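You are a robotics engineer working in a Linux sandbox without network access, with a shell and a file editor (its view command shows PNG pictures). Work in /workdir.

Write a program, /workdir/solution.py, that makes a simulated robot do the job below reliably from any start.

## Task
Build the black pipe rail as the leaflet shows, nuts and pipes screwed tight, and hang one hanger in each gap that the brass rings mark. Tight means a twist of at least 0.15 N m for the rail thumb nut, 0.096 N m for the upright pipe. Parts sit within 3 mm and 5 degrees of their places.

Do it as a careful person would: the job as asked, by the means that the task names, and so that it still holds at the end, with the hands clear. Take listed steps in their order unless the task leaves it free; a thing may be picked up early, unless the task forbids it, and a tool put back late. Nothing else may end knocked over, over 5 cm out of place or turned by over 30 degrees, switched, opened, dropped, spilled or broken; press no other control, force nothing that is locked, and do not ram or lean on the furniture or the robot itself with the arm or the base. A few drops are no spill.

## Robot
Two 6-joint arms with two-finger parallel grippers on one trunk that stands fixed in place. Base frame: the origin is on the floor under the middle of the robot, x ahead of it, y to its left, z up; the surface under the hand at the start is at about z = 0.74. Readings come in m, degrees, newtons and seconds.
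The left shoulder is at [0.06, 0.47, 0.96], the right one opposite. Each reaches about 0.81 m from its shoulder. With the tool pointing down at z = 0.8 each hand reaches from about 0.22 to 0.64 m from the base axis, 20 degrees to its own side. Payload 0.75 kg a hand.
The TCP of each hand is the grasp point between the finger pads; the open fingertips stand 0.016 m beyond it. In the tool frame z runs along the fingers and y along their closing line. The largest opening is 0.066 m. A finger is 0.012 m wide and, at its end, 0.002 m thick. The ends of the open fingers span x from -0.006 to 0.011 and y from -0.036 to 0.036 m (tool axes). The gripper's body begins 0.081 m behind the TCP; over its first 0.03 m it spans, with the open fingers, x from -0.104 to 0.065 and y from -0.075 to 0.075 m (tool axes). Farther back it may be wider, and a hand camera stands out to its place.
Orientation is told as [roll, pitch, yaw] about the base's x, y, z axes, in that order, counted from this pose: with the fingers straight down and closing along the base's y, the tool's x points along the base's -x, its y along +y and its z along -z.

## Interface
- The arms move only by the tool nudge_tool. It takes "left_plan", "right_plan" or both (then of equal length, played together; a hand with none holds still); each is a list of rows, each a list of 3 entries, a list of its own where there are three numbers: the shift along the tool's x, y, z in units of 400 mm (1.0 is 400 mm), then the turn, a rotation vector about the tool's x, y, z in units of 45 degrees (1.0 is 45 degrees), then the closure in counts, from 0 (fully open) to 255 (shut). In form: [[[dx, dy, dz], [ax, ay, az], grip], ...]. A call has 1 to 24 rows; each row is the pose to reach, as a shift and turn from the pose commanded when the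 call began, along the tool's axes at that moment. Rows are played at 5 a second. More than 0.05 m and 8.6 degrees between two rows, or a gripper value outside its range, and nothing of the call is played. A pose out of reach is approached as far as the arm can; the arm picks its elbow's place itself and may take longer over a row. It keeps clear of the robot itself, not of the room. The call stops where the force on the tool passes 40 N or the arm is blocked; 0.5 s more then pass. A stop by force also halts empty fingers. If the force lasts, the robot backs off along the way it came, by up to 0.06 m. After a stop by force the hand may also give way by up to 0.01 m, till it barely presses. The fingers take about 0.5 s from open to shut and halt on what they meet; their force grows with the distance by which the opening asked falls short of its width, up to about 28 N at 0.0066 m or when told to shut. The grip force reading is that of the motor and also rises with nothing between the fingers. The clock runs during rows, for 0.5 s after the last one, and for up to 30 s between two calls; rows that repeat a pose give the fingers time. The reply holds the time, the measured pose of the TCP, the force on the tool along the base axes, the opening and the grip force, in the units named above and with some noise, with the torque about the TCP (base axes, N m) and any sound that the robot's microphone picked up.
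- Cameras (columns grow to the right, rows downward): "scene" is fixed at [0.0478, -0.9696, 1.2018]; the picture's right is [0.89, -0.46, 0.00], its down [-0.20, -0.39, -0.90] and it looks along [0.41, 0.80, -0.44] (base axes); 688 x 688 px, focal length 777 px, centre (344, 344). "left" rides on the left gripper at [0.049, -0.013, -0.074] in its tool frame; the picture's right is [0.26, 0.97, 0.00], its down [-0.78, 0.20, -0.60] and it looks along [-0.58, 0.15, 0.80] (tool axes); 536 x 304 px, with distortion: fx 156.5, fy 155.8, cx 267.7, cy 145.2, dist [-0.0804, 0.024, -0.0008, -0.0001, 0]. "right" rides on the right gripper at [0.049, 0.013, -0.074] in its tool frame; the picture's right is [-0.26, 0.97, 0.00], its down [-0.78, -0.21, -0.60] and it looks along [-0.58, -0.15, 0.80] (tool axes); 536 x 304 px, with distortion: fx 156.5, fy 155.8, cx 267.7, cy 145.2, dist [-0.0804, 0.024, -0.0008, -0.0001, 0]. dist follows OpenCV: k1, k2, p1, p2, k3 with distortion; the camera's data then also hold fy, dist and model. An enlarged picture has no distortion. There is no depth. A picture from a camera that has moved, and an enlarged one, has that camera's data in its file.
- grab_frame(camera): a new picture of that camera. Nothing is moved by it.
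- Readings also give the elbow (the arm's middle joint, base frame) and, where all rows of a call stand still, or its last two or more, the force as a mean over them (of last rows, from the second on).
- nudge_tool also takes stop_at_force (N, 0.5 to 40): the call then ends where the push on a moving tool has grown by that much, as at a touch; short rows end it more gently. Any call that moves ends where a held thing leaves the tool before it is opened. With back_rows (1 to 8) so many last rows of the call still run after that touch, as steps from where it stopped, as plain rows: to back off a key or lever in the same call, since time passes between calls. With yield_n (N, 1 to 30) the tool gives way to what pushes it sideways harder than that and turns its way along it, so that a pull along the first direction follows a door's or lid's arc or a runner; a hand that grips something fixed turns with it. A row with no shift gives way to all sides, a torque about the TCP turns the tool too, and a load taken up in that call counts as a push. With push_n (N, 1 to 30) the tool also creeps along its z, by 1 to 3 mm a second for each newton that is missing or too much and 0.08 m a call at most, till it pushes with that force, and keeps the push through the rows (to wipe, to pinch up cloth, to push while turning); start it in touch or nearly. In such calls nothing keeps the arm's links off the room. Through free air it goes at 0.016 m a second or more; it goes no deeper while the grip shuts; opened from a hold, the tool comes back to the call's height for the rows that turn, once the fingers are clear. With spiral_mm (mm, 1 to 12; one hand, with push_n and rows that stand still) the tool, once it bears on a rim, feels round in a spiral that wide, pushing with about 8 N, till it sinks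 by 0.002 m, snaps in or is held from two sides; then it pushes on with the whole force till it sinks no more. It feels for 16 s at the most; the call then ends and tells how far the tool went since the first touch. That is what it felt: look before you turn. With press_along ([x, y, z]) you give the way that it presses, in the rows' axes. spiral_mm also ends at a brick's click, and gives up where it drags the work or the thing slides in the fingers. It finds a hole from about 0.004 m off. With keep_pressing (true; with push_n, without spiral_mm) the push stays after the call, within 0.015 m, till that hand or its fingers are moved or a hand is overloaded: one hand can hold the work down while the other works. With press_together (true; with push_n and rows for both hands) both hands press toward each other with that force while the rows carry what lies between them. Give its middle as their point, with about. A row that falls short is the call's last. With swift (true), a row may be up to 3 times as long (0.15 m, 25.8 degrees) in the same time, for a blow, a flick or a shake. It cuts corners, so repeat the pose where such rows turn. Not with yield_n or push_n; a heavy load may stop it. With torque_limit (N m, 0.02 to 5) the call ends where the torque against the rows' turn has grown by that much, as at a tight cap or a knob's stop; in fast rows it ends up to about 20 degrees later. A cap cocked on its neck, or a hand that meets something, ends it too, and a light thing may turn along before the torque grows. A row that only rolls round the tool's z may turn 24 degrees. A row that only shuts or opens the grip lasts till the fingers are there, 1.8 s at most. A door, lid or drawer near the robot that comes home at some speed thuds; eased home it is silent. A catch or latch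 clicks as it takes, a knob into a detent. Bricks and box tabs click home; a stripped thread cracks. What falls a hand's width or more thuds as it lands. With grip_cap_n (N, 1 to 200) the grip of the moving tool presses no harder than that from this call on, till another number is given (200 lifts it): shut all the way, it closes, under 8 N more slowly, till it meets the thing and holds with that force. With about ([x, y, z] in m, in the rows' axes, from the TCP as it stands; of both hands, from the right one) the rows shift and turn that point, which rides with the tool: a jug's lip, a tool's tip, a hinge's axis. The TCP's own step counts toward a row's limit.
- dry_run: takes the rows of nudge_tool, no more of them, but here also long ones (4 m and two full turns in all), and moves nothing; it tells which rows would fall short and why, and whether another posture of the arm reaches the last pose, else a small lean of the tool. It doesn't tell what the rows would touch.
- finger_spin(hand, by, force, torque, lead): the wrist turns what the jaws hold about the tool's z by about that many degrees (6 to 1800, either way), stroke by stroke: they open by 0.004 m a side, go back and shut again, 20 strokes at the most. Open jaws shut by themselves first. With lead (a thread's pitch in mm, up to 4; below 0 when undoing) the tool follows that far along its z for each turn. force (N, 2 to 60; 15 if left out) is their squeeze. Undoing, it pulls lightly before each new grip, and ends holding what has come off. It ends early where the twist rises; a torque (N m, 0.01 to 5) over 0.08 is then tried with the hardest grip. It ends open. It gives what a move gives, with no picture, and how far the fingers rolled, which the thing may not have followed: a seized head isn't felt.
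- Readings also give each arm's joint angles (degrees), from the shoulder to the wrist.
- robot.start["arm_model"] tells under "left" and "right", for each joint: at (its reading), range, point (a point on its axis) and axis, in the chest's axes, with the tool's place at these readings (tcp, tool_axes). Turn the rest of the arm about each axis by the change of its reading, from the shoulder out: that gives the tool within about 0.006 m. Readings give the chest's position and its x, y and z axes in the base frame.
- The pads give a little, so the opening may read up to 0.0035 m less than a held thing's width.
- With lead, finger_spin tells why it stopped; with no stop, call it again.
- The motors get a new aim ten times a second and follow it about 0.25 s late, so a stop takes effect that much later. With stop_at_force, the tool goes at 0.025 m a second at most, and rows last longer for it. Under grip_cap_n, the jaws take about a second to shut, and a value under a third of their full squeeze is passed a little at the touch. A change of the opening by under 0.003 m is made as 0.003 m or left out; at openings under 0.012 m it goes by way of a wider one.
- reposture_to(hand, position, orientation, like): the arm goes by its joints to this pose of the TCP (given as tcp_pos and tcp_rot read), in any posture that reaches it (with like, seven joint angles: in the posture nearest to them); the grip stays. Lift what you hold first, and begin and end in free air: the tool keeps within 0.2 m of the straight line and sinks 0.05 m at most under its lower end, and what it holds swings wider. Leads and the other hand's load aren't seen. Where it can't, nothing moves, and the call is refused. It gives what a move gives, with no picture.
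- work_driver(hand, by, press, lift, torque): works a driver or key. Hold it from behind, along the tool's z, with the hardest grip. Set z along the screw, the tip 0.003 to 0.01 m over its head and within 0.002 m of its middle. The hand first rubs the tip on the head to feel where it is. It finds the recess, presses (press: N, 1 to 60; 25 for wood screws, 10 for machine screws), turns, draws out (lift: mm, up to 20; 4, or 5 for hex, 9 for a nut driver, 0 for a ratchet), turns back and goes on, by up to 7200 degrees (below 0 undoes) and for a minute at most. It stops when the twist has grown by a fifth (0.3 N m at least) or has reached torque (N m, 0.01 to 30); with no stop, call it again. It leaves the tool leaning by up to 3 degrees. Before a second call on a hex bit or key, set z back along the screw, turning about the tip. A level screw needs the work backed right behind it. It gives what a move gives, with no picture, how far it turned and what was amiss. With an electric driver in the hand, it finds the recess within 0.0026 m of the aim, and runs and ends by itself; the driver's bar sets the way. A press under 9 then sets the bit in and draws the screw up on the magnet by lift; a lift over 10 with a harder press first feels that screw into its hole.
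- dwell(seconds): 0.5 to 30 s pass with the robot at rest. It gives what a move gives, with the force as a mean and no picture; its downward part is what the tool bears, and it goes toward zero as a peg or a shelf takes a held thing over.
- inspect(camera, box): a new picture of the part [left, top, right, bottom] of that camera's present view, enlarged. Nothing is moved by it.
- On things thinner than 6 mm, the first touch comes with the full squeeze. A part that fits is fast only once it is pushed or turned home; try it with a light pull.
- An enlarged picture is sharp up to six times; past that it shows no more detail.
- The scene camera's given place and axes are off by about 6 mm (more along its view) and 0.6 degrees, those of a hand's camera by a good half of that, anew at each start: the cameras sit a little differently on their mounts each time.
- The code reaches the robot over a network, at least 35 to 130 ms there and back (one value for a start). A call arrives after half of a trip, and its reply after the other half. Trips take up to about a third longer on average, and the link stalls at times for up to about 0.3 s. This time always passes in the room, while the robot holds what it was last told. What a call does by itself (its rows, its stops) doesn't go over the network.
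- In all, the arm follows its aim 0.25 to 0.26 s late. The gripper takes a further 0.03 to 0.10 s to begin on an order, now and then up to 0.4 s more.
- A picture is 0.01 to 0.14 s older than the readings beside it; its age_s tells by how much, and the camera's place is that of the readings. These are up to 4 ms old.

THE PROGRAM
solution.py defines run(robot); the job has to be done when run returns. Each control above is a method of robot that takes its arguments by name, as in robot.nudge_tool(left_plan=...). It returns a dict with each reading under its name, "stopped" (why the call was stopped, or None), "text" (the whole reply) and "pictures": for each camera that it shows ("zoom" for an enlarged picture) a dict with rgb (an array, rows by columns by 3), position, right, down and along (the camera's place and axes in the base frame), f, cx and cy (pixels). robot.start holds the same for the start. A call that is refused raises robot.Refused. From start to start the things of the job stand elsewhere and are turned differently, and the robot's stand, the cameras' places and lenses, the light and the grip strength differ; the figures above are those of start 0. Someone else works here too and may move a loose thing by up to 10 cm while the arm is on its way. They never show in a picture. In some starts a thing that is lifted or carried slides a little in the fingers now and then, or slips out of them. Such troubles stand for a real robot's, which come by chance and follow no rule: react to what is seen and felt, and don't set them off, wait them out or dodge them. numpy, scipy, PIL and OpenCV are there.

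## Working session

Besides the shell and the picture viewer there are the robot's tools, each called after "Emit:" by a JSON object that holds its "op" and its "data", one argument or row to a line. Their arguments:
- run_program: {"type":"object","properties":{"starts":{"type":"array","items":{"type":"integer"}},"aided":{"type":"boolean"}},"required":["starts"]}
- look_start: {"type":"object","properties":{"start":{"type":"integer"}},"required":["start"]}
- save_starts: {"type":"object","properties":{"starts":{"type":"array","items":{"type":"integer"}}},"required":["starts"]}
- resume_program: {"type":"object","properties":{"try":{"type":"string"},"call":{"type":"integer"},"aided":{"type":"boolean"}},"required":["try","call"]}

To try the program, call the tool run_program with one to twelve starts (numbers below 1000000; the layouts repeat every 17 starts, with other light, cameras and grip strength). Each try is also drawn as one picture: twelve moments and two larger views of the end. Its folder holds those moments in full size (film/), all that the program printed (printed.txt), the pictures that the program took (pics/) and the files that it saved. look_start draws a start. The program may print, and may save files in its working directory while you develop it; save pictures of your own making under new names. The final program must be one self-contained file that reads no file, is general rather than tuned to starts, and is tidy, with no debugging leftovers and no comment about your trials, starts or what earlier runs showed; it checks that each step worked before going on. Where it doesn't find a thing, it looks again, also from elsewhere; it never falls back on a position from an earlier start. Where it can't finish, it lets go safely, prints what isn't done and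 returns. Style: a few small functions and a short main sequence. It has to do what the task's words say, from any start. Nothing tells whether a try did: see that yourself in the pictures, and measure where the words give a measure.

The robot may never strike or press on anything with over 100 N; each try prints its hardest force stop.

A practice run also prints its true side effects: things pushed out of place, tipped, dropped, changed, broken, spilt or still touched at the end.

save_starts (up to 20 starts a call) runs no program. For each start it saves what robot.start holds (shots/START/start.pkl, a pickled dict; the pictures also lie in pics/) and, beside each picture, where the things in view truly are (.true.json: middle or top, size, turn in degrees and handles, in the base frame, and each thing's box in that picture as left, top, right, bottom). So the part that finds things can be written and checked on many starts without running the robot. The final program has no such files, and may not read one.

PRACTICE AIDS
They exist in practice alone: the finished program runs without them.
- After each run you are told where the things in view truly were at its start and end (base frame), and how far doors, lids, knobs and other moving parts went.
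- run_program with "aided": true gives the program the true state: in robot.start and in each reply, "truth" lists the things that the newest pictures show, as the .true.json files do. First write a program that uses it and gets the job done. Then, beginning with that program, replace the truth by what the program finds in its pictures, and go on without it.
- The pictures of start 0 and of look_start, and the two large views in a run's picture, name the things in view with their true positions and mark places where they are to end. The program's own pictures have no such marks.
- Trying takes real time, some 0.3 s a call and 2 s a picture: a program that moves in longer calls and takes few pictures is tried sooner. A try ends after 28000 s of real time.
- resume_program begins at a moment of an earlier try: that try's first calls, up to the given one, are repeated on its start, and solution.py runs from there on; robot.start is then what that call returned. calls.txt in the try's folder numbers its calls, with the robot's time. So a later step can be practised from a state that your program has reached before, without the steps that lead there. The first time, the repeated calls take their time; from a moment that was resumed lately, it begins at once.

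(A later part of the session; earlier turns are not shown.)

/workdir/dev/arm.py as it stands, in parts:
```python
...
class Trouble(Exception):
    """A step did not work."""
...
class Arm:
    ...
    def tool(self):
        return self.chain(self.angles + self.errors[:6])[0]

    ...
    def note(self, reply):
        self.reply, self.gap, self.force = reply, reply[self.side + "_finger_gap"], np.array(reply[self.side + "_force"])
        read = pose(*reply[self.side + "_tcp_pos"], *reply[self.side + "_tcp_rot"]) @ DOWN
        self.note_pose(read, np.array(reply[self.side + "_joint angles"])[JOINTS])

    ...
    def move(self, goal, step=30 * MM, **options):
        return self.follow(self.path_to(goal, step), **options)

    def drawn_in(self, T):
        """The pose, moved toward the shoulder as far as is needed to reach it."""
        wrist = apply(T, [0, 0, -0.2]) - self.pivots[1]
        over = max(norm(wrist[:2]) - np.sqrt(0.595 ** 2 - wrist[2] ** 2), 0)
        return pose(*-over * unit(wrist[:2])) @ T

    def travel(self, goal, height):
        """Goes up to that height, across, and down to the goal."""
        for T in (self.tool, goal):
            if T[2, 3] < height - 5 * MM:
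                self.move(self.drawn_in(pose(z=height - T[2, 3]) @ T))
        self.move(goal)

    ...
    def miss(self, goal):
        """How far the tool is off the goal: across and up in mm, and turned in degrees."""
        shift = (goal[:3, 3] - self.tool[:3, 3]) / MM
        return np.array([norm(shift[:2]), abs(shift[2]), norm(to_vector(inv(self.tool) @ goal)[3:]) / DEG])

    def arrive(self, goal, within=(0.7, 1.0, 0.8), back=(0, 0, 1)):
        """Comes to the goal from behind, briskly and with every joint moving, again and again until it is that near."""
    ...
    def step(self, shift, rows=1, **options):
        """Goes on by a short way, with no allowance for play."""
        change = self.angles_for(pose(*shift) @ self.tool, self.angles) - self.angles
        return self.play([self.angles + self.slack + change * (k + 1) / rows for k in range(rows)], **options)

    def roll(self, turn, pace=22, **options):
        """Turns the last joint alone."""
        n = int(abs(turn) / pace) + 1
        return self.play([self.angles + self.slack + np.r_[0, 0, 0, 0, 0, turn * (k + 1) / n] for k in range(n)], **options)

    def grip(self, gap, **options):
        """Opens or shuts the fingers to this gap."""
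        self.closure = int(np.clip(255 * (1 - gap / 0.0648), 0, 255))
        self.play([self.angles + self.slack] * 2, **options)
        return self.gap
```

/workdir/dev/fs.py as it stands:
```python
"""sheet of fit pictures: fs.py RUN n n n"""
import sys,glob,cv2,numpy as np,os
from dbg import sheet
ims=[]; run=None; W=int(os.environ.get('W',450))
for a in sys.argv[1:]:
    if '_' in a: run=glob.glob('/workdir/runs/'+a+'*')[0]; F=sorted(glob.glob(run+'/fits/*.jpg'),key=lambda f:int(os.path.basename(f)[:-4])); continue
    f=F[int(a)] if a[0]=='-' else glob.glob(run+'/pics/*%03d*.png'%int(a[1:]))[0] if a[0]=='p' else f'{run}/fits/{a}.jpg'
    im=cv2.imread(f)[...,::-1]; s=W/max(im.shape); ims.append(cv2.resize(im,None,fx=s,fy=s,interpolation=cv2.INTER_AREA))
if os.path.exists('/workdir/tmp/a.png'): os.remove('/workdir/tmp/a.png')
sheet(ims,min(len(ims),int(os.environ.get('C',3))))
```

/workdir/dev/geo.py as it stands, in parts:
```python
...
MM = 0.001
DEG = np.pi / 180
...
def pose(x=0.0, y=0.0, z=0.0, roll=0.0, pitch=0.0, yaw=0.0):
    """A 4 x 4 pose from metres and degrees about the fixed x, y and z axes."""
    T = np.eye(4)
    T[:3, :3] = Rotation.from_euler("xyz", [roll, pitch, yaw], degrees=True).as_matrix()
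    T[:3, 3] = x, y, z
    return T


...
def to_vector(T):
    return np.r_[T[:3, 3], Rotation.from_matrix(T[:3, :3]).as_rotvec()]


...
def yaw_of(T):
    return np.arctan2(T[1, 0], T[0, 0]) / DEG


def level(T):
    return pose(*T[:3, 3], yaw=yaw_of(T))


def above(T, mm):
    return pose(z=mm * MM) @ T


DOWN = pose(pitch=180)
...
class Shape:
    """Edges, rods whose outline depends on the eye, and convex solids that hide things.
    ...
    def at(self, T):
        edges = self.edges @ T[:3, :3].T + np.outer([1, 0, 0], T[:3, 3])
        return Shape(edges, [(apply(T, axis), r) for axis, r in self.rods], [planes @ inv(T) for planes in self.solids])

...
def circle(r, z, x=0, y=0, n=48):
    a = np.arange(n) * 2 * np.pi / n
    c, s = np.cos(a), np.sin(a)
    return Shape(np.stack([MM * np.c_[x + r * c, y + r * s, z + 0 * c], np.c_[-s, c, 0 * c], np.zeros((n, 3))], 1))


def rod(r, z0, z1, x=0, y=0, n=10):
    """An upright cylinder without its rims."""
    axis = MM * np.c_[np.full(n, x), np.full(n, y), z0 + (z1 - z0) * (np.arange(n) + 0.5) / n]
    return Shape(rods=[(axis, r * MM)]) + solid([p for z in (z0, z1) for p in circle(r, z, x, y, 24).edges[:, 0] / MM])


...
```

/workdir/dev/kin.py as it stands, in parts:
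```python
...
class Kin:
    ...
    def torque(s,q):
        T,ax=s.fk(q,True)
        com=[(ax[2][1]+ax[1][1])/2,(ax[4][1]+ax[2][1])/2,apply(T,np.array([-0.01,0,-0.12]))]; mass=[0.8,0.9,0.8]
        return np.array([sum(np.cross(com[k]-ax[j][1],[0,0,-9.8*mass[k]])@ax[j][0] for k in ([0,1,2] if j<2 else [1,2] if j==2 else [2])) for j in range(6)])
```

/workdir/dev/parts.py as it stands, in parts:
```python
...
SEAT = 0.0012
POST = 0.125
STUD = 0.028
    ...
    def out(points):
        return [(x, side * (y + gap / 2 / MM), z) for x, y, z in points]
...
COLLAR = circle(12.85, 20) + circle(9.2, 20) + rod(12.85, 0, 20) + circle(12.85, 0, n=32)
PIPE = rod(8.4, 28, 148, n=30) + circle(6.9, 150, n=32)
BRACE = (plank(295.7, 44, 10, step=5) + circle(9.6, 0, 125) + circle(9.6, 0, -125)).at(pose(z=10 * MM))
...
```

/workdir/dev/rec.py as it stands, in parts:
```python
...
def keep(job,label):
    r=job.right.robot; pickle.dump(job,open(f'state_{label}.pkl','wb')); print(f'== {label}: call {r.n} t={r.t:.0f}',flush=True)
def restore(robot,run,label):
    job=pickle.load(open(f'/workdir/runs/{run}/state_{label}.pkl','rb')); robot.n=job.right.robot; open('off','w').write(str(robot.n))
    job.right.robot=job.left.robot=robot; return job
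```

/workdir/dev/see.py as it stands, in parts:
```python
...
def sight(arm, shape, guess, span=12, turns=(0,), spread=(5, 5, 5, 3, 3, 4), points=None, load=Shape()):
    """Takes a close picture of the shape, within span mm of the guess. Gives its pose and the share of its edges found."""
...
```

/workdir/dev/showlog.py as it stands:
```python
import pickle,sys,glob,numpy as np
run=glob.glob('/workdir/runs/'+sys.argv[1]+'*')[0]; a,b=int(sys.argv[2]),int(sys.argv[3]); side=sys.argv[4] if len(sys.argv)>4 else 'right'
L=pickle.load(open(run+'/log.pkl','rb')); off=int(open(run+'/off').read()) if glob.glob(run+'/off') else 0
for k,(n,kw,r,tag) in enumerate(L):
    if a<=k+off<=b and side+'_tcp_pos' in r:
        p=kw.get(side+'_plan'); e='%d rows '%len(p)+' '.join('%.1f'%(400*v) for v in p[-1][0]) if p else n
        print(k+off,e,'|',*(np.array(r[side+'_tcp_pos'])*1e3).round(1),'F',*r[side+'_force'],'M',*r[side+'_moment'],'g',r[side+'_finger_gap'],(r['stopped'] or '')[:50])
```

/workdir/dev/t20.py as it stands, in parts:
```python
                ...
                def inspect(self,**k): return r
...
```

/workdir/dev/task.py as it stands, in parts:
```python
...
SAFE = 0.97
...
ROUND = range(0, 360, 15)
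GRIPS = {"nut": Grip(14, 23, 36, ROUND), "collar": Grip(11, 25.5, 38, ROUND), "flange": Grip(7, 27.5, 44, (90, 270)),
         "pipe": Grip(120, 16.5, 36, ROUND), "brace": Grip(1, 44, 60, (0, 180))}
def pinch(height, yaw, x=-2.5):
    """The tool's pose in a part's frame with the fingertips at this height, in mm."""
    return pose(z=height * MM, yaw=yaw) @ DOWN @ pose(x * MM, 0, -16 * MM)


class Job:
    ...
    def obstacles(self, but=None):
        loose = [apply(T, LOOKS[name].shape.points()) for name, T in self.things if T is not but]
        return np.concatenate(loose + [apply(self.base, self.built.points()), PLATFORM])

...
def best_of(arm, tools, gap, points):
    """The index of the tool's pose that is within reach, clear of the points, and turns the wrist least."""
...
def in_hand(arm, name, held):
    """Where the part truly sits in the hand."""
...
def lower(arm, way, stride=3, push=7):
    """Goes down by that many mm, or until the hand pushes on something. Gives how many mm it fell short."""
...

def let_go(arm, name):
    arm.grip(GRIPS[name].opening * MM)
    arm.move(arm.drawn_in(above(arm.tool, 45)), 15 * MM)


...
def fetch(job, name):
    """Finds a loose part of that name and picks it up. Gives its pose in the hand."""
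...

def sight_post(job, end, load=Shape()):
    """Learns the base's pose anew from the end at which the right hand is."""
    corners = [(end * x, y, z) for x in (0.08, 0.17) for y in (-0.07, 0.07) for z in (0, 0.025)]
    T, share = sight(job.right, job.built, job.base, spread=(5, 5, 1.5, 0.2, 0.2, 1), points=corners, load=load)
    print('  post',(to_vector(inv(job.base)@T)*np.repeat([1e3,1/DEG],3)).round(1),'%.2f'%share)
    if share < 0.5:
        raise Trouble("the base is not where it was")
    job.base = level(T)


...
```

Emit:
{"op": "resume_program", "data": {
  "try": "022_start119",
  "call": 247
}}

```text
start 119: the program ran to its end; ended at 617 s after 219 calls; force stops 0; side effects: none; picture: runs/023_start119/film.png
truly, at the start (base frame, m): oak base middle [0.408, -0.157, 0.761], turned -91.0 degrees; pipe flange middle [0.372, -0.4, 0.752], turned -90.0 degrees; brass collar middle [0.436, -0.395, 0.754], turned 93.0 degrees; pipe flange middle [0.372, -0.492, 0.752], turned -90.0 degrees; brass collar middle [0.47, -0.459, 0.754], turned -47.0 degrees; oak brace middle [0.42, -0.564, 0.763], turned 0.0 degrees; top rail middle [0.38, 0.282, 0.763], turned 164.0 degrees; small hanger middle [0.298, 0.15, 0.796], turned -4.0 degrees; small hanger middle [0.332, 0.148, 0.796], turned -4.0 degrees; small hanger middle [0.366, 0.146, 0.796], turned -4.0 degrees; small hanger middle [0.4, 0.143, 0.796], turned -4.0 degrees; small hanger middle [0.434, 0.141, 0.796], turned -4.0 degrees; small hanger middle [0.468, 0.138, 0.796], turned -4.0 degrees; rail thumb nut middle [0.295, -0.381, 0.754], turned -90.0 degrees; rail thumb nut middle [0.275, -0.273, 0.75], turned 144.0 degrees; upright pipe middle [0.535, -0.4, 0.819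], turned -90.0 degrees
truly, at the end (base frame, m): oak base middle [0.389, -0.201, 0.761], turned -155.0 degrees; pipe flange middle [0.502, -0.147, 0.77], turned 25.0 degrees; brass collar middle [0.436, -0.395, 0.754], turned 93.0 degrees; pipe flange middle [0.275, -0.254, 0.77], turned 25.0 degrees; brass collar middle [0.47, -0.459, 0.754], turned -47.0 degrees; oak brace middle [0.42, -0.564, 0.763], turned 0.0 degrees; top rail middle [0.38, 0.282, 0.763], turned 164.0 degrees; small hanger middle [0.298, 0.15, 0.796], turned -4.0 degrees; small hanger middle [0.332, 0.148, 0.796], turned -4.0 degrees; small hanger middle [0.366, 0.146, 0.796], turned -4.0 degrees; small hanger middle [0.4, 0.143, 0.796], turned -4.0 degrees; small hanger middle [0.434, 0.141, 0.796], turned -4.0 degrees; small hanger middle [0.468, 0.138, 0.796], turned -4.0 degrees; rail thumb nut middle [0.295, -0.381, 0.754], turned -90.0 degrees; rail thumb nut middle [0.49, -0.123, 0.777], turned -37.0 degrees; upright pipe middle [0.535, -0.4, 0.819], turned -90.0 degrees
== nut1: call 466 t=617
```

```bash
cd /workdir; cut -c1-170 runs/023_start119/out.txt
```

```text
take flange [ 370.7 -402.   744.1] 0.78 miss [0.42 1.09 0.42] clear 0.026
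  inhand flange [ 0.3  0.2 -0.6  0.1  0.   0.1] 0.71 0.0272
  inhand flange [-0.  -0.   0.1 -0.   0.1 -0. ] 0.82 0.0272
  post [ 0.2  0.7 -0.3 -0.   0.   0. ] 0.87
  at [ 0.3  0.1 23.9  0.   0.2 -0.1]
  lower 26.0 left 1.5 [1.4 1.3 9. ]
  at [ 0.4  0.4 -0.6  0.  -0.   0.4]
flange [ 0.1  0.3 -0.3 -0.1  0.   0.1] 0.65
take flange [ 370.1 -494.   743.9] 0.78 miss [1.07 1.53 0.29] clear 0.036
  inhand flange [ 1.   0.4 -0.3  0.2 -0.  -0.1] 0.70 0.0272
  inhand flange [-0.  0. -0. -0.  0. -0.] 0.78 0.0272
  post [-0.   0.   0.3 -0.1  0.1  0.1] 0.73
  at [-0.6  0.3 24.5 -0.1  0.  -0.3]
  lower 26.0 left 1.2 [-0.8 -0.1 12.3]
  at [-0.4  0.9 -0.4  0.1 -0.1  0. ]
flange [-0.6  0.8  0.3 -0.   0.  -0.2] 0.70
== flanges: call 331 t=417
take nut [ 409.8 -225.1  760.9] 0.78 miss [1.34 1.43 0.16] clear 0.018
  inhand nut [ 0.1 -0.2  0.1 -0.2  0.6  0. ] 0.89 0.0227
  inhand nut [-0.  -0.1  0.1 -0.1  0.1 -0.1] 0.87 0.0227
  post [ 0.3 -0.4 -0.2 -0.   0.2  0. ] 0.73
  at [ 0.5 -0.5 17.5  0.2 -0.3 -0.1]
  lower 20.0 left 7.7 [-0.1 -2.3  9.3]
  at [ 0.2  0.   5.2  0.3 -0.  -0.1]
  stroke 0 [-0.8  0.4  5.1 -0.   0.2] 0.82 J6 165 [4.5 1.  6.7] [-0.18, 0.09, 0.15] 0.0224
  stroke 1 [-0.6  0.4  4.5 -0.2 -0.1] 0.80 J6 165 [ 1.2 -0.7  5.3] [-0.1, 0.0, 0.14] 0.0224
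  stroke 2 [-0.7  0.4  3.3 -0.4  0. ] 0.82 J6 165 [ 0.3 -0.5  4.8] [-0.07, 0.05, 0.13] 0.0224
  stroke 3 [-0.6  0.4  2.4 -0.4  0.3] 0.80 J6 165 [7.7 4.7 4.8] [-0.14, 0.11, 0.1] 0.0224
  stroke 4 [-0.5  0.5  1.7 -0.5  0.3] 0.79 J6 165 [-5.6 -4.   1.4] [0.17, -0.16, 0.13] 0.0224
  stroke 5 [-0.6  0.3  0.7 -0.5  0.4] 0.74 J6 165 [-7.7 -8.4  4.5] [-0.01, -0.07, 0.15] 0.0224
  ! 464 stopped in row 14 (right hand): the held thing left the tool
  stroke 6 [-0.6  0.  -0.1 -0.4  0.4] 0.77 J6 111 [ 6.1  6.9 -0.3] [-0.1, 0.1, -0.07] 0.0
== nut1: call 466 t=617
```

```bash
cd /workdir/dev; python showlog.py 023_start119 440 466 | cut -c1-130; sed -n '/^46[2-5] /p' ../runs/023_start119/calls.txt; head -3 ../runs/023_start119/calls.txt
```

```text
440 16 rows 0.1 0.1 -0.0 | 486.5 -118.0 798.4 F -5.6 -4.0 1.4 M 0.17 -0.16 0.13 g 0.0224 
441 2 rows 0.0 0.0 0.0 | 487.0 -117.6 798.1 F 6.8 5.5 -0.2 M -0.05 0.11 -0.03 g 0.0365 
442 1 rows 4.4 1.2 -30.8 | 484.2 -120.1 807.8 F -0.4 -0.7 -4.4 M 0.1 -0.04 0.03 g 0.0365 
443 15 rows -0.0 -0.1 0.0 | 483.9 -118.3 814.0 F 2.1 1.4 -2.6 M 0.01 -0.06 -0.07 g 0.0365 
444 dwell | 484.0 -118.1 814.4 F -2.2 -1.4 -3.2 M -0.03 -0.05 -0.08 g 0.0365 
446 1 rows 8.5 5.5 -23.2 | 490.5 -119.0 834.2 F 0.4 -0.2 -4.9 M 0.05 -0.07 -0.09 g 0.0365 
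447 5 rows -11.3 -2.7 46.8 | 488.8 -117.1 807.5 F 2.7 0.5 2.2 M -0.01 0.11 0.12 g 0.0365 
448 5 rows -3.3 0.4 7.8 | 486.3 -119.2 800.1 F 1.1 0.7 3.1 M -0.05 0.14 0.1 g 0.0365 
449 2 rows 0.0 0.0 0.0 | 486.0 -119.2 799.0 F -8.1 -8.0 3.0 M 0.26 -0.1 0.08 g 0.0224 
450 1 rows -0.0 0.0 1.0 | 486.0 -119.1 799.0 F -9.4 -9.4 3.8 M 0.3 -0.05 0.14 g 0.0224 
451 16 rows 0.1 0.1 -0.0 | 486.1 -119.3 798.1 F -7.7 -8.4 4.5 M -0.01 -0.07 0.15 g 0.0224 
452 2 rows 0.0 0.0 0.0 | 487.2 -118.4 797.9 F 6.8 5.5 0.0 M -0.05 0.11 0.0 g 0.0365 
453 1 rows 5.4 1.4 -32.4 | 485.1 -119.8 810.2 F 0.2 0.4 -4.7 M 0.03 -0.1 0.1 g 0.0365 
454 16 rows -0.0 -0.1 0.0 | 487.2 -117.6 813.6 F 5.1 4.0 -3.1 M -0.05 0.03 -0.05 g 0.0365 
455 dwell | 487.2 -117.5 813.8 F 6.9 4.3 -2.6 M -0.04 0.01 -0.07 g 0.0365 
457 1 rows 3.2 7.9 -16.7 | 489.9 -120.2 828.3 F 6.6 6.7 -2.1 M 0.02 -0.11 -0.07 g 0.0365 
458 5 rows -8.5 -3.6 43.3 | 488.5 -119.4 803.4 F 2.4 0.7 2.5 M -0.04 0.09 0.06 g 0.0365 
459 5 rows -2.0 -1.3 4.5 | 487.9 -118.9 799.2 F 1.8 1.3 2.7 M -0.04 0.1 0.07 g 0.0365 
460 5 rows -0.8 -0.3 0.2 | 486.7 -117.9 799.3 F 0.8 1.9 2.5 M -0.05 0.12 0.07 g 0.0365 
461 5 rows -0.3 0.3 0.2 | 486.5 -118.9 798.5 F 1.9 0.3 2.4 M -0.02 0.1 0.1 g 0.0365 
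462 2 rows 0.0 0.0 0.0 | 486.5 -118.7 798.2 F 3.0 2.6 5.4 M 0.0 0.18 0.1 g 0.0224 
463 1 rows -0.0 0.0 1.0 | 486.5 -118.7 798.2 F 3.9 2.2 5.8 M 0.01 0.15 0.09 g 0.0224 
464 16 rows 0.1 0.1 -0.0 | 478.9 -108.6 797.1 F 6.1 6.9 -0.3 M -0.1 0.1 -0.07 g 0.0 stopped in row 14 (right hand): the held thing
465 2 rows -0.0 0.0 0.0 | 478.9 -107.6 797.0 F 5.9 6.6 0.1 M -0.04 0.11 0.02 g 0.0371 
466 4 rows 1.5 4.0 -57.1 | 476.8 -109.4 841.1 F -0.4 0.9 -5.5 M 0.09 -0.07 -0.07 g 0.0371 
462 608.7 s nudge_tool
463 609.5 s nudge_tool
464 613.7 s nudge_tool
465 615.7 s nudge_tool
1 2.8 s nudge_tool
2 4.8 s nudge_tool
3 5.8 s dwell
```

```bash
cd /workdir; cat > solution.py <<'E'
import sys; sys.path.insert(0,'/workdir/dev')
from exp import wrap, say
from rec import keep, restore
from task import *
@wrap
def run(robot):
    job=restore(robot,'023_start119','nut1'); a=job.right; a.note(robot.start); a.closure=255; a.slack*=0
    print([k for k in robot.start])
    for k in range(30):
        a.roll(10); r=robot.inspect(camera='scene',box=[0,0,688,688]) if k%3==0 else {}
        t=[t for t in r.get('truth',[]) if 'nut' in t['name'] and t['centre'][0]>.45]
        print('%.0f'%a.angles[5],(a.tool[:3,3]*1e3).round(1),a.force,a.reply['right_moment'][2],a.gap,t if k==0 else [x['yaw'] for x in t])
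        if a.gap<.01: break
E
```

```text
(no output)
```

Emit:
{"op": "resume_program", "data": {
  "try": "023_start119",
  "call": 463,
  "aided": true
}}

```text
start 119: the program ran to its end; ended at 631 s after 35 calls; force stops 0; side effects: rail nut1 is still touched; picture: runs/024_start119/film.png
truly, at the start (base frame, m): oak base middle [0.408, -0.157, 0.761], turned -91.0 degrees; pipe flange middle [0.372, -0.4, 0.752], turned -90.0 degrees; brass collar middle [0.436, -0.395, 0.754], turned 93.0 degrees; pipe flange middle [0.372, -0.492, 0.752], turned -90.0 degrees; brass collar middle [0.47, -0.459, 0.754], turned -47.0 degrees; oak brace middle [0.42, -0.564, 0.763], turned 0.0 degrees; top rail middle [0.38, 0.282, 0.763], turned 164.0 degrees; small hanger middle [0.298, 0.15, 0.796], turned -4.0 degrees; small hanger middle [0.332, 0.148, 0.796], turned -4.0 degrees; small hanger middle [0.366, 0.146, 0.796], turned -4.0 degrees; small hanger middle [0.4, 0.143, 0.796], turned -4.0 degrees; small hanger middle [0.434, 0.141, 0.796], turned -4.0 degrees; small hanger middle [0.468, 0.138, 0.796], turned -4.0 degrees; rail thumb nut middle [0.295, -0.381, 0.754], turned -90.0 degrees; rail thumb nut middle [0.275, -0.273, 0.75], turned 144.0 degrees; upright pipe middle [0.535, -0.4, 0.819], turned -90.0 degrees
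truly, at the end (base frame, m): oak base middle [0.388, -0.203, 0.761], turned -155.0 degrees; pipe flange middle [0.501, -0.15, 0.77], turned 25.0 degrees; brass collar middle [0.436, -0.395, 0.754], turned 93.0 degrees; pipe flange middle [0.273, -0.256, 0.77], turned 25.0 degrees; brass collar middle [0.47, -0.459, 0.754], turned -47.0 degrees; oak brace middle [0.42, -0.564, 0.763], turned 0.0 degrees; top rail middle [0.38, 0.282, 0.763], turned 164.0 degrees; small hanger middle [0.298, 0.15, 0.796], turned -4.0 degrees; small hanger middle [0.332, 0.148, 0.796], turned -4.0 degrees; small hanger middle [0.366, 0.146, 0.796], turned -4.0 degrees; small hanger middle [0.4, 0.143, 0.796], turned -4.0 degrees; small hanger middle [0.434, 0.141, 0.796], turned -4.0 degrees; small hanger middle [0.468, 0.138, 0.796], turned -4.0 degrees; rail thumb nut middle [0.295, -0.381, 0.754], turned -90.0 degrees; rail thumb nut middle [0.489, -0.125, 0.777], turned -34.0 degrees; upright pipe middle [0.535, -0.4, 0.819], turned -90.0 degrees
95 [ 479.6 -115.4  794.3] [ 6.4  6.3 -1. ] 0.01 0.0 []
```

```bash
cd /workdir; cut -c1-400 runs/024*/out.txt
```

```text
['stopped', 'text', 'time', 'left_tcp_pos', 'left_tcp_rot', 'left_force', 'left_moment', 'left_finger_gap', 'left_finger_force', 'left_joint angles', 'left_elbow', 'right_tcp_pos', 'right_tcp_rot', 'right_force', 'right_moment', 'right_finger_gap', 'right_finger_force', 'right_joint angles', 'right_elbow', "right joints allow a turn about the tool's z of", 'chest position', 'chest axes', 'truth', 
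-155 [ 487.4 -123.   796.8] [-4.2 -4.   4. ] 0.12 0.0224 [{'name': 'rail thumb nut', 'centre': [0.487, -0.12, 0.778], 'size': [0.024, 0.024, 0.021], 'yaw': 152.0, 'tilt': 0, 'foot_top_z': [0.767, 0.788]}]
-145 [ 487.4 -123.   796.7] [-5.6 -5.1  2.6] 0.11 0.0224 []
-135 [ 487.4 -123.   796.7] [-4.3 -4.9  3.1] 0.1 0.0224 []
-125 [ 487.5 -123.   796.6] [-1.9 -2.5  4.2] 0.16 0.0224 [122.0]
-115 [ 487.5 -123.   796.6] [ 0.1 -1.3  6.1] 0.13 0.0224 []
-105 [ 487.4 -123.   796.6] [ 0.2 -1.9  3.2] 0.11 0.0224 []
-95 [ 487.5 -123.   796.5] [-0.1 -1.8  3.2] 0.11 0.0224 [92.0]
-85 [ 487.4 -123.1  796.5] [-3.7 -4.9  2.2] 0.13 0.0224 []
-75 [ 487.5 -123.   796.4] [7.2 5.2 5.3] 0.14 0.0224 []
-65 [ 487.5 -123.1  796.4] [7.2 4.2 7.2] 0.12 0.0224 [62.0]
-55 [ 487.4 -123.1  796.4] [-3.7 -4.5  2.8] 0.1 0.0224 []
-45 [ 487.4 -123.1  796.4] [-1.  -1.7  2.5] 0.07 0.0224 []
-35 [ 487.4 -123.1  796.3] [6.  3.2 3.5] 0.09 0.0224 [32.0]
-25 [ 487.4 -123.1  796.3] [-1.8 -2.9  2.6] 0.07 0.0224 []
-15 [ 487.4 -123.1  796.3] [-1.4 -1.7  3.2] 0.09 0.0224 []
-5 [ 487.5 -123.1  796.3] [-0.7 -1.6  3.5] 0.14 0.0224 [2.0]
5 [ 487.5 -123.1  796.3] [-0.9 -2.5  3. ] 0.18 0.0224 []
15 [ 487.4 -123.1  796.3] [-3.6 -4.9  2.6] 0.23 0.0224 []
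25 [ 486.8 -123.2  796.3] [-4.4 -4.   0.5] 0.28 0.0224 [-25.0]
35 [ 486.1 -123.1  795.8] [6.6 3.  5.5] 0.35 0.0227 []
45 [ 484.3 -122.7  795. ] [7.3 4.4 6.7] 0.17 0.0224 []
55 [ 483.  -121.8  794.4] [0.2 0.8 1.6] 0.25 0.0221 [-32.0]
65 [ 480.7 -119.7  794.2] [-4.3 -3.2  5.9] 0.04 0.0202 []
75 [ 479.7 -117.9  794. ] [0.3 2.  0.8] 0.27 0.0192 []
85 [ 480.  -116.5  794. ] [-2.4  1.   1.8] 0.13 0.0166 [-34.0]
  ! 501 stopped in row 1 (right hand): the held thing left the tool
95 [ 479.6 -115.4  794.3] [ 6.4  6.3 -1. ] 0.01 0.0 []
```

```bash
cd /workdir/dev
python - <<'E'
s=open('parts.py').read()
s=s.replace("PIPE = rod(8.4, 28, 148, n=30) + circle(6.9, 150, n=32)","PIPE = rod(8.4, 1.5, 148, n=30) + circle(6.9, 150, n=32) + circle(8.4, 1.5, n=20)")
open('parts.py','w').write(s)
s=open('task.py').read()
a=s.index('def sight_post')
s=s[:a]+'''def R(a,b): return (to_vector(inv(a)@b)*np.repeat([1e3,1/DEG],3)).round(1)


def sight_post(job, end, load=Shape()):
    """Learns the base's pose anew from the end at which the right hand is."""
    points = job.built.points()
    points = points[end * points[:, 0] > 0.08]
    T, share = sight(job.right, job.built, job.base, spread=(5, 5, 1.5, 0.2, 0.2, 1), points=points, load=load)
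    print('  post',R(job.base,T),'%.2f'%share)
    if share < 0.45:
        raise Trouble("the base is not where it was")
    job.base = level(T)


def put(job, name, held, end, place, yaws, entry, way):
    """Brings the held part to entry mm over its place in the base's frame, and lowers it that way. Gives its pose."""
    arm = job.right
    places = [place @ pose(yaw=yaw) for yaw in yaws]
    tools = [above(job.base @ T, entry) @ inv(held) for T in places]
    place = places[best_of(arm, tools, GRIPS[name].opening * MM, job.obstacles())]
    arm.travel(arm.drawn_in(above(job.base @ place, entry + 25) @ inv(held) @ pose(-0.04)), SAFE)
    held = in_hand(arm, name, held)
    sight_post(job, end, LOOKS[name].shape.at(held))
    arm.arrive(above(job.base @ place, entry) @ inv(held))
    print('  at',R(job.base@place,arm.tool@held))
    left = lower(arm, min(way, 26))
    if left < 1 and way > 26:
        arm.move(above(job.base @ place, entry - way + 4) @ inv(held), 8 * MM, stop_at_force=20)
        print('  at',R(job.base@place,arm.tool@held),arm.force)
        lower(arm, (arm.tool @ held)[2, 3] / MM - (job.base @ place)[2, 3] / MM - entry + way)
    print('  at',R(job.base@place,arm.tool@held))
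    return arm.tool @ held


def check(job, name, place):
    T, share = sight(job.right, LOOKS[name].shape, job.base @ place, 4)
    print(name,R(job.base@place,T),'%.2f'%share)
    job.built += LOOKS[name].shape.at(place)


def fit_flange(job, end):
    place = pose(end * POST, 0, SEAT)
    put(job, "flange", fetch(job, "flange"), end, place, (0, 180), 24, 26)
    let_go(job.right, "flange")
    check(job, "flange", place)


def regrip(arm, name, T):
    """Lets go of the part at T, turns back, and takes it anew on the wrist's axis. Gives its pose."""
    arm.grip(GRIPS[name].opening * MM)
    arm.roll(-165 - arm.angles[5])
    T, share = sight(arm, LOOKS[name].shape, T, 4, spread=(1, 1, 2, 0.5, 0.5, 0.1))
    goal = pose(*T[:3, 3], yaw=yaw_of(arm.tool @ DOWN)) @ pinch(GRIPS[name].height + 1, 0, 0)
    m=arm.miss(goal)
    if (arm.miss(goal) > (1.1, 1.6, 1.2)).any():
        arm.arrive(goal)
    arm.grip(0)
    print('  regrip %.2f'%share,m.round(1),end='')
    return T


def screw(job, name, T, seat, torque):
    """Turns the part at T in, stroke by stroke, until it takes that torque."""
    arm, snug = job.right, False
    for stroke in range(20):
        T = regrip(arm, name, T)
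        arm.step((0, 0, -1 * MM))
        stopped = arm.roll(60, 4, torque_limit=torque) if snug else arm.roll(330, torque_limit=torque / 2)
        print(R(job.base@seat,T)[:3],'J6 %.0f'%arm.angles[5],arm.force,arm.reply['right_moment'][2],arm.gap)
        if stopped and snug:
            break
        snug = snug or bool(stopped)
    let_go(arm, name)


def fit_nut(job, end, side):
    place = pose(end * POST, side * STUD, SEAT + 5 * MM)
    screw(job, "nut", put(job, "nut", fetch(job, "nut"), end, place, ROUND, 18, 16), place, 0.18)
    check(job, "nut", place)


def fit_pipe(job, end):
    place = pose(end * POST, 0, SEAT + 5 * MM)
    screw(job, "pipe", put(job, "pipe", fetch(job, "pipe"), end, place, ROUND, 16, 17), place, 0.13)
    check(job, "pipe", place)


def fit_collar(job, end):
    place = pose(end * POST, 0, SEAT + 17 * MM)
    put(job, "collar", fetch(job, "collar"), end, place, ROUND, 142, 106)
    job.right.grip(GRIPS["collar"].opening * MM)
    job.right.move(above(job.right.tool, 110), 15 * MM)
    check(job, "collar", place)
'''
s=s.replace("def let_go(arm, name):\n    arm.grip(GRIPS[name].opening * MM)\n    arm.move(arm.drawn_in(above(arm.tool, 45)), 15 * MM)","def let_go(arm, name):\n    arm.grip(GRIPS[name].opening * MM)\n    arm.move(arm.drawn_in(above(arm.tool, 45)), 15 * MM)")
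open('task.py','w').write(s)
E
cat > ../solution.py <<'E'
import sys; sys.path.insert(0,'/workdir/dev')
from exp import wrap
from rec import keep, restore
from task import *
@wrap
def run(robot):
    job=restore(robot,'023_start119','flanges'); job.right.note(robot.start)
    for end in (1,-1):
        for side in (1,-1): fit_nut(job,end,side)
    keep(job,'nuts')
    for end in (1,-1): fit_pipe(job,end)
    keep(job,'pipes')
    for end in (1,-1): fit_collar(job,end)
    keep(job,'collars')
E
```

```text
(no output)
```

Emit:
{"op": "resume_program", "data": {
  "try": "023_start119",
  "call": 331
}}

```text
start 119: the program ran to its end; ended at 828 s after 307 calls; force stops 0; side effects: none; picture: runs/025_start119/film.png
truly, at the start (base frame, m): oak base middle [0.408, -0.157, 0.761], turned -91.0 degrees; pipe flange middle [0.372, -0.4, 0.752], turned -90.0 degrees; brass collar middle [0.436, -0.395, 0.754], turned 93.0 degrees; pipe flange middle [0.372, -0.492, 0.752], turned -90.0 degrees; brass collar middle [0.47, -0.459, 0.754], turned -47.0 degrees; oak brace middle [0.42, -0.564, 0.763], turned 0.0 degrees; top rail middle [0.38, 0.282, 0.763], turned 164.0 degrees; small hanger middle [0.298, 0.15, 0.796], turned -4.0 degrees; small hanger middle [0.332, 0.148, 0.796], turned -4.0 degrees; small hanger middle [0.366, 0.146, 0.796], turned -4.0 degrees; small hanger middle [0.4, 0.143, 0.796], turned -4.0 degrees; small hanger middle [0.434, 0.141, 0.796], turned -4.0 degrees; small hanger middle [0.468, 0.138, 0.796], turned -4.0 degrees; rail thumb nut middle [0.295, -0.381, 0.754], turned -90.0 degrees; rail thumb nut middle [0.275, -0.273, 0.75], turned 144.0 degrees; upright pipe middle [0.535, -0.4, 0.819], turned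 -90.0 degrees
truly, at the end (base frame, m): oak base middle [0.614, -0.079, 0.761], turned 0.0 degrees; pipe flange middle [0.489, -0.081, 0.77], turned 180.0 degrees; brass collar middle [0.456, -0.482, 0.754], turned 106.0 degrees; pipe flange middle [0.739, -0.078, 0.77], turned -180.0 degrees; brass collar middle [0.502, -0.537, 0.754], turned -35.0 degrees; oak brace middle [0.473, -0.647, 0.763], turned 10.0 degrees; top rail middle [0.38, 0.282, 0.763], turned 164.0 degrees; small hanger middle [0.298, 0.15, 0.796], turned -4.0 degrees; small hanger middle [0.332, 0.148, 0.796], turned -4.0 degrees; small hanger middle [0.366, 0.146, 0.796], turned -4.0 degrees; small hanger middle [0.4, 0.143, 0.796], turned -4.0 degrees; small hanger middle [0.434, 0.141, 0.796], turned -4.0 degrees; small hanger middle [0.468, 0.138, 0.796], turned -4.0 degrees; rail thumb nut middle [0.315, -0.501, 0.754], turned -77.0 degrees; rail thumb nut middle [0.489, -0.108, 0.777], turned -164.0 degrees; upright pipe middle [0.553, -0.466, 0.819], turned -77.0 degrees
arm.Trouble: no nut could be picked up
```

```bash
cd /workdir; cut -c1-140 runs/025*/out.txt | tr -s ' ' | grep -v "inhand nut"
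```

```text
take nut [ 409.5 -225. 760.8] 0.81 miss [1.49 1.43 0.29] clear 0.017
 post [ 0.1 0.9 -0.3 -0. 0.1 -0.4] 0.69
 at [ 0.3 -0.2 17. 0. -0. -0.1]
 lower 16.0 left 4.1 [-3.7 -4. 10.1]
 at [ 0.8 -0.1 5.1 0.3 -0.2 0. ]
 regrip 0.83 [ 6.2 11. 0.8][-1. -0.6 5.6] J6 164 [-0.9 -1.9 1.8] 0.11 0.023
 regrip 0.88 [3.9 4.1 0.7][-0.6 -0.4 4.6] J6 165 [4.4 3. 9.4] 0.1 0.023
 regrip 0.82 [2.7 4.7 0.9][-0.9 -0.6 3.5] J6 165 [-5.6 -5.5 3.9] 0.09 0.023
 regrip 0.83 [2.2 4.9 0.6][-1. -0.6 3. ] J6 165 [-3.7 -4.2 2.9] 0.16 0.023
 regrip 0.80 [2.5 5.3 0.9][-0.9 -0.5 2. ] J6 165 [ 1.5 -0.5 5.4] 0.1 0.023
 regrip 0.85 [7.2 6.2 0.5][-0.5 -0.2 0.9] J6 165 [-4.1 -4.5 5.1] 0.13 0.023
 regrip 0.20 [21.5 5.6 0.9][3. 3.6 0.7] J6 169 [-3.7 -5.2 9.3] 0.04 0.0
 regrip 0.11 [3.1 4.9 0.3] ! 491 stopped in row 13 (right hand): the torque grew by the amount asked
[4.7 2.6 0.8] J6 66 [-3.6 -1.4 0.3] -0.11 0.0
 regrip 0.12 [11.2 2.3 0.6] ! 511 stopped in row 10 (right hand): the torque grew by the amount asked
[4.2 4.1 0.2] J6 -133 [6.7 6.3 1.3] -0.15 0.0227
nut [ 1.2 3.2 -2.4 -0.2 0.5 0. ] 0.07
 trouble the nut is no longer where it was
survey b(469,-649) c(453,-484) c(500,-540) n(313,-503) n(666,-48) n(340,-629) n(490,-110) p(572,-558) p(552,-469)
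 trouble the right hand does not reach [ 0.67 -0.05 0.82]
survey b(470,-649) c(454,-484) c(500,-540) n(313,-503) n(666,-48) n(340,-628) n(490,-110) p(571,-557) p(552,-469)
 trouble the right hand does not reach [ 0.67 -0.05 0.82]
Traceback (most recent call last):
 File "/workdir/dev/exp.py", line 17, in run
 try: f(robot)
 ~^^^^^^^
 File "solution.py", line 9, in run
 for side in (1,-1): fit_nut(job,end,side)
 ~~~~~~~^^^^^^^^^^^^^^
 File "/workdir/dev/task.py", line 237, in fit_nut
 screw(job, "nut", put(job, "nut", fetch(job, "nut"), end, place, ROUND, 18, 16), place, 0.18)
 ~~~~~^^^^^^^^^^^^
 File "/workdir/dev/task.py", line 157, in fetch
 raise Trouble(f"no {name} could be picked up")
arm.Trouble: no nut could be picked up
```

```bash
cd /workdir/dev; python showlog.py 025_start119 366 400 | cut -c1-110; echo; python showlog.py 025_start119 450 475 | cut -c1-110
```

```text
366 8 rows 0.3 -0.1 0.0 | 481.6 -115.3 792.9 F -9.7 -4.9 1.3 M 0.1 -0.06 -0.05 g 0.0362 
367 dwell | 481.5 -115.3 793.0 F -0.1 0.6 2.7 M -0.06 0.13 -0.14 g 0.0362 
369 2 rows 8.9 9.6 -50.9 | 490.6 -123.9 826.9 F 0.7 0.2 -5.1 M -0.02 -0.1 -0.09 g 0.0365 
370 5 rows -10.1 -6.8 39.2 | 487.6 -118.7 809.4 F 2.1 0.4 3.0 M 0.01 0.06 0.08 g 0.0365 
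371 5 rows -1.8 -0.0 4.9 | 485.5 -120.0 804.8 F 3.5 0.2 2.4 M -0.03 0.13 0.07 g 0.0365 
372 5 rows 0.4 -0.2 0.2 | 486.8 -119.5 802.8 F 0.9 0.4 3.2 M -0.03 0.07 0.09 g 0.0365 
373 5 rows -0.3 -0.2 -0.6 | 486.9 -120.0 803.7 F 1.6 0.7 2.3 M -0.04 0.12 -0.02 g 0.0365 
374 5 rows -0.2 -0.4 -0.3 | 486.9 -120.3 804.4 F 1.5 0.7 2.6 M 0.01 0.09 0.06 g 0.0365 
375 5 rows -0.2 -0.5 -0.0 | 487.4 -118.9 803.4 F 1.5 0.5 2.8 M -0.02 0.08 0.09 g 0.0365 
376 5 rows -0.6 -0.1 -0.4 | 486.9 -119.8 803.7 F 2.7 0.9 3.2 M -0.03 0.1 0.08 g 0.0365 
377 5 rows -0.2 -0.3 -0.3 | 486.6 -119.0 804.7 F 1.9 1.5 3.9 M -0.03 0.1 0.07 g 0.0365 
378 2 rows 0.0 0.0 0.0 | 486.6 -119.2 803.9 F 1.5 1.0 5.5 M -0.03 0.16 0.05 g 0.023 
379 1 rows -0.0 0.0 1.0 | 486.7 -119.2 803.9 F 6.2 4.6 6.4 M -0.05 0.16 0.05 g 0.023 
380 16 rows 0.1 0.1 -0.0 | 486.6 -119.0 803.2 F -0.9 -1.9 1.8 M -0.06 0.09 0.11 g 0.023 
381 2 rows -0.0 -0.0 0.0 | 485.6 -119.2 802.7 F -0.5 -1.2 2.5 M -0.01 -0.14 0.02 g 0.0371 
382 15 rows -0.0 -0.1 0.0 | 482.7 -120.4 799.1 F -6.8 -5.9 1.4 M 0.01 -0.06 -0.06 g 0.0371 
383 dwell | 482.7 -120.3 799.0 F -4.5 -3.3 1.9 M -0.02 0.0 -0.09 g 0.0371 
385 2 rows 9.5 6.2 -41.1 | 488.7 -122.6 823.6 F -0.5 -0.2 -5.6 M 0.03 -0.11 -0.1 g 0.0371 
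386 5 rows -8.6 -5.1 36.8 | 486.3 -118.2 808.6 F 1.8 0.6 3.5 M -0.04 0.12 0.09 g 0.0371 
387 5 rows -0.4 0.8 5.1 | 487.5 -119.7 803.3 F -0.6 -0.4 3.2 M 0.04 -0.01 0.09 g 0.0371 
388 5 rows -0.4 -0.6 -0.1 | 486.8 -119.9 802.6 F 2.4 0.6 4.1 M -0.05 0.11 0.09 g 0.0371 
389 5 rows -0.0 -0.4 -0.3 | 486.1 -119.3 803.0 F -0.4 -1.8 2.3 M -0.04 0.08 0.07 g 0.0371 
390 2 rows -0.0 0.0 0.0 | 486.4 -119.2 802.7 F 2.0 -0.2 3.9 M 0.04 0.21 0.09 g 0.023 
391 1 rows -0.0 -0.0 1.0 | 486.4 -119.2 802.6 F -0.2 -1.6 5.9 M 0.03 0.21 0.1 g 0.023 
392 16 rows 0.1 0.1 -0.0 | 486.5 -119.2 801.5 F 4.4 3.0 9.4 M -0.08 0.16 0.1 g 0.023 
393 2 rows 0.0 0.0 0.0 | 487.6 -118.6 801.5 F 5.3 4.1 -0.5 M -0.06 0.14 -0.02 g 0.0371 
394 16 rows -0.0 -0.1 0.0 | 483.8 -120.2 797.4 F -6.2 -4.9 1.9 M -0.1 0.01 -0.07 g 0.0371 
395 dwell | 483.8 -119.9 797.4 F -5.9 -4.6 1.7 M -0.11 0.02 -0.08 g 0.0371 
397 2 rows 9.9 5.6 -45.5 | 488.3 -121.4 826.9 F 0.3 0.3 -4.6 M 0.06 -0.09 -0.07 g 0.0371 
398 5 rows -8.8 -3.3 41.4 | 488.7 -118.3 806.0 F 1.2 0.9 1.8 M 0.0 0.09 0.04 g 0.0371 
399 5 rows -2.8 -0.1 3.6 | 486.0 -118.5 801.1 F 0.2 -0.4 2.6 M -0.03 0.09 0.11 g 0.0371 
400 5 rows -0.1 0.4 -0.6 | 487.2 -118.7 801.8 F 2.0 1.3 3.3 M -0.04 0.12 0.08 g 0.0371 

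450 1 rows -0.0 0.0 1.0 | 485.6 -119.0 799.3 F -7.1 -6.2 5.5 M 0.15 0.02 0.04 g 0.023 
451 16 rows 0.1 0.1 -0.0 | 486.0 -119.7 798.3 F -4.1 -4.5 5.1 M -0.1 0.11 0.13 g 0.023 
452 2 rows -0.0 0.0 0.0 | 487.0 -119.0 798.2 F 6.3 4.1 -0.5 M -0.04 0.13 0.02 g 0.0371 
453 15 rows -0.0 -0.1 0.0 | 496.6 -133.4 793.7 F -1.1 -4.8 0.2 M -0.06 -1.35 -1.04 g 0.0362 
454 dwell | 496.5 -133.4 793.7 F -1.4 -4.0 1.3 M -0.32 -0.68 -1.24 g 0.0362 
456 2 rows 6.8 -17.8 -45.9 | 481.5 -115.4 809.5 F -0.8 -3.3 -11.5 M -0.42 -0.01 -0.5 g 0.0368 
457 5 rows -1.2 -0.1 26.9 | 481.7 -107.3 802.6 F 1.3 0.3 -3.3 M -0.36 -0.17 -0.53 g 0.0368 
458 5 rows 3.4 8.5 3.0 | 485.0 -107.2 804.8 F -1.6 -0.1 -2.2 M -0.18 -0.11 -0.28 g 0.0368 
459 5 rows 0.1 3.7 2.6 | 486.9 -109.8 801.5 F -0.2 -0.5 -1.5 M -0.26 0.05 -0.14 g 0.0368 
460 5 rows -0.2 1.7 0.8 | 487.7 -111.7 799.7 F -2.6 -3.3 -3.5 M -0.21 0.07 -0.05 g 0.0371 
461 5 rows -0.3 0.9 0.1 | 491.6 -111.2 803.7 F 5.4 4.8 0.2 M -0.02 0.1 0.09 g 0.0371 
462 5 rows -1.8 0.5 1.6 | 491.9 -111.7 807.8 F 2.0 0.3 2.8 M -0.06 0.1 0.07 g 0.0371 
463 5 rows -1.9 0.3 3.3 | 489.6 -112.9 805.3 F -0.3 -0.9 2.3 M 0.01 0.09 0.03 g 0.0371 
464 5 rows -0.8 0.2 2.3 | 491.1 -113.9 804.6 F 3.4 1.7 6.8 M 0.02 0.22 0.11 g 0.0368 
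465 5 rows -1.3 -0.4 2.0 | 488.5 -111.8 800.3 F 2.0 0.6 2.8 M -0.02 0.1 0.08 g 0.0371 
466 5 rows -0.5 0.7 0.3 | 487.9 -112.7 799.4 F -2.5 -3.4 2.0 M 0.08 -0.02 0.07 g 0.0371 
467 5 rows -0.2 0.5 -0.0 | 488.0 -113.6 802.5 F 2.1 0.8 3.5 M -0.04 0.09 0.05 g 0.0371 
468 5 rows -0.1 0.1 1.2 | 488.4 -114.6 804.5 F 6.6 3.8 10.4 M 0.05 0.29 0.14 g 0.0368 
469 2 rows 0.0 0.0 -0.0 | 487.4 -112.2 804.9 F -4.0 -3.8 7.2 M 0.06 -0.05 0.05 g 0.0 
470 1 rows -0.0 0.0 1.0 | 487.4 -112.2 804.9 F -2.4 -2.1 8.4 M 0.02 0.01 0.03 g 0.0 
471 16 rows 0.1 0.1 -0.0 | 491.7 -116.9 804.6 F -3.7 -5.2 9.3 M -0.06 0.12 0.04 g 0.0 
472 2 rows 0.0 0.0 0.0 | 494.2 -118.6 805.3 F 5.1 3.8 0.3 M -0.1 0.05 0.01 g 0.0371 
473 16 rows -0.0 -0.1 0.0 | 487.6 -115.5 794.6 F -1.5 -0.4 0.3 M -0.18 -0.1 -0.59 g 0.0371 
474 dwell | 487.7 -115.6 794.6 F -1.5 -0.9 -0.5 M -0.14 -0.21 -0.66 g 0.0371 
```

```bash
cd /workdir/dev
python - <<'E'
s=open('task.py').read()
a=s.index('def regrip'); b=s.index('def screw')
s=s[:a]+'''def regrip(arm, name, T):
    """Lets go of the part at T, turns back above it, and takes it anew on the wrist's axis. Gives its pose."""
    grip = GRIPS[name]
    arm.grip(grip.opening * MM)
    arm.move(above(arm.tool, 22))
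    arm.roll(-165 - arm.angles[5], torque_limit=0.4)
    T, share = sight(arm, LOOKS[name].shape, T, 4, spread=(1, 1, 2, 0.5, 0.5, 0.1))
    if share < 0.5:
        raise Trouble(f"the {name} is not where it was left")
    goal = pose(*T[:3, 3], yaw=yaw_of(arm.tool @ DOWN)) @ pinch(grip.height + 1, 0, 0)
    arm.arrive(goal, (0.9, 1.1, 1))
    print('  regrip %.2f'%share,arm.miss(goal).round(1),end='')
    if abs(arm.grip(0) / MM - grip.width) > 3:
        raise Trouble(f"the fingers missed the {name}")
    return T


'''+s[b:]
open('task.py','w').write(s)
E
```

```text
(no output)
```

Emit:
{"op": "resume_program", "data": {
  "try": "023_start119",
  "call": 331
}}

```text
start 119: the program ran to its end; ended at 464 s after 37 calls; force stops 0; side effects: none; picture: runs/026_start119/film.png
truly, at the start (base frame, m): oak base middle [0.408, -0.157, 0.761], turned -91.0 degrees; pipe flange middle [0.372, -0.4, 0.752], turned -90.0 degrees; brass collar middle [0.436, -0.395, 0.754], turned 93.0 degrees; pipe flange middle [0.372, -0.492, 0.752], turned -90.0 degrees; brass collar middle [0.47, -0.459, 0.754], turned -47.0 degrees; oak brace middle [0.42, -0.564, 0.763], turned 0.0 degrees; top rail middle [0.38, 0.282, 0.763], turned 164.0 degrees; small hanger middle [0.298, 0.15, 0.796], turned -4.0 degrees; small hanger middle [0.332, 0.148, 0.796], turned -4.0 degrees; small hanger middle [0.366, 0.146, 0.796], turned -4.0 degrees; small hanger middle [0.4, 0.143, 0.796], turned -4.0 degrees; small hanger middle [0.434, 0.141, 0.796], turned -4.0 degrees; small hanger middle [0.468, 0.138, 0.796], turned -4.0 degrees; rail thumb nut middle [0.295, -0.381, 0.754], turned -90.0 degrees; rail thumb nut middle [0.275, -0.273, 0.75], turned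 144.0 degrees; upright pipe middle [0.535, -0.4, 0.819], turned -90.0 degrees
truly, at the end (base frame, m): oak base middle [0.387, -0.2, 0.761], turned -154.0 degrees; pipe flange middle [0.5, -0.145, 0.77], turned 26.0 degrees; brass collar middle [0.436, -0.395, 0.754], turned 93.0 degrees; pipe flange middle [0.274, -0.255, 0.77], turned 26.0 degrees; brass collar middle [0.47, -0.459, 0.754], turned -47.0 degrees; oak brace middle [0.42, -0.564, 0.763], turned 0.0 degrees; top rail middle [0.38, 0.282, 0.763], turned 164.0 degrees; small hanger middle [0.298, 0.15, 0.796], turned -4.0 degrees; small hanger middle [0.332, 0.148, 0.796], turned -4.0 degrees; small hanger middle [0.366, 0.146, 0.796], turned -4.0 degrees; small hanger middle [0.4, 0.143, 0.796], turned -4.0 degrees; small hanger middle [0.434, 0.141, 0.796], turned -4.0 degrees; small hanger middle [0.468, 0.138, 0.796], turned -4.0 degrees; rail thumb nut middle [0.295, -0.381, 0.754], turned -90.0 degrees; rail thumb nut middle [0.504, -0.076, 0.772], turned -133.0 degrees; upright pipe middle [0.535, -0.4, 0.819], turned -90.0 degrees
arm.Trouble: the nut is not where it was left
```

```bash
cd /workdir; cut -c1-120 runs/026*/out.txt | tr -s ' ' | grep -v "inhand nut" | sed 's/stopped in row//; s/(right hand): the torque grew by the amount asked/T/' | awk 'NR<32 || f; /== nuts/{f=1; print}'
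```

```text
take nut [ 409.5 -225.1 761. ] 0.81 miss [0.49 1.66 0.41] clear 0.018
 post [ 0.3 1.9 -0.3 -0. 0. -0.7] 0.70
 at [-0.3 0.2 18.2 -0. -0.1 0.1]
 lower 16.0 left 12.5 [4.4 2.6 9.9]
 at [-1.3 1.4 14.7 0.3 0. 0.1]
Traceback (most recent call last):
 File "solution.py", line 9, in run
 for side in (1,-1): fit_nut(job,end,side)
 ~~~~~~~^^^^^^^^^^^^^^
 File "/workdir/dev/task.py", line 240, in fit_nut
 screw(job, "nut", put(job, "nut", fetch(job, "nut"), end, place, ROUND, 18, 16), place, 0.18)
 ~~~~~^^^^^^^^^^^^^^^^^^^^^^^^^^^^^^^^^^^^^^^^^^^^^^^^^^^^^^^^^^^^^^^^^^^^^^^^^^^^^^^^^^^^^^^^
 File "/workdir/dev/task.py", line 228, in screw
 T = regrip(arm, name, T)
 File "/workdir/dev/task.py", line 215, in regrip
 raise Trouble(f"the {name} is not where it was left")
arm.Trouble: the nut is not where it was left
```

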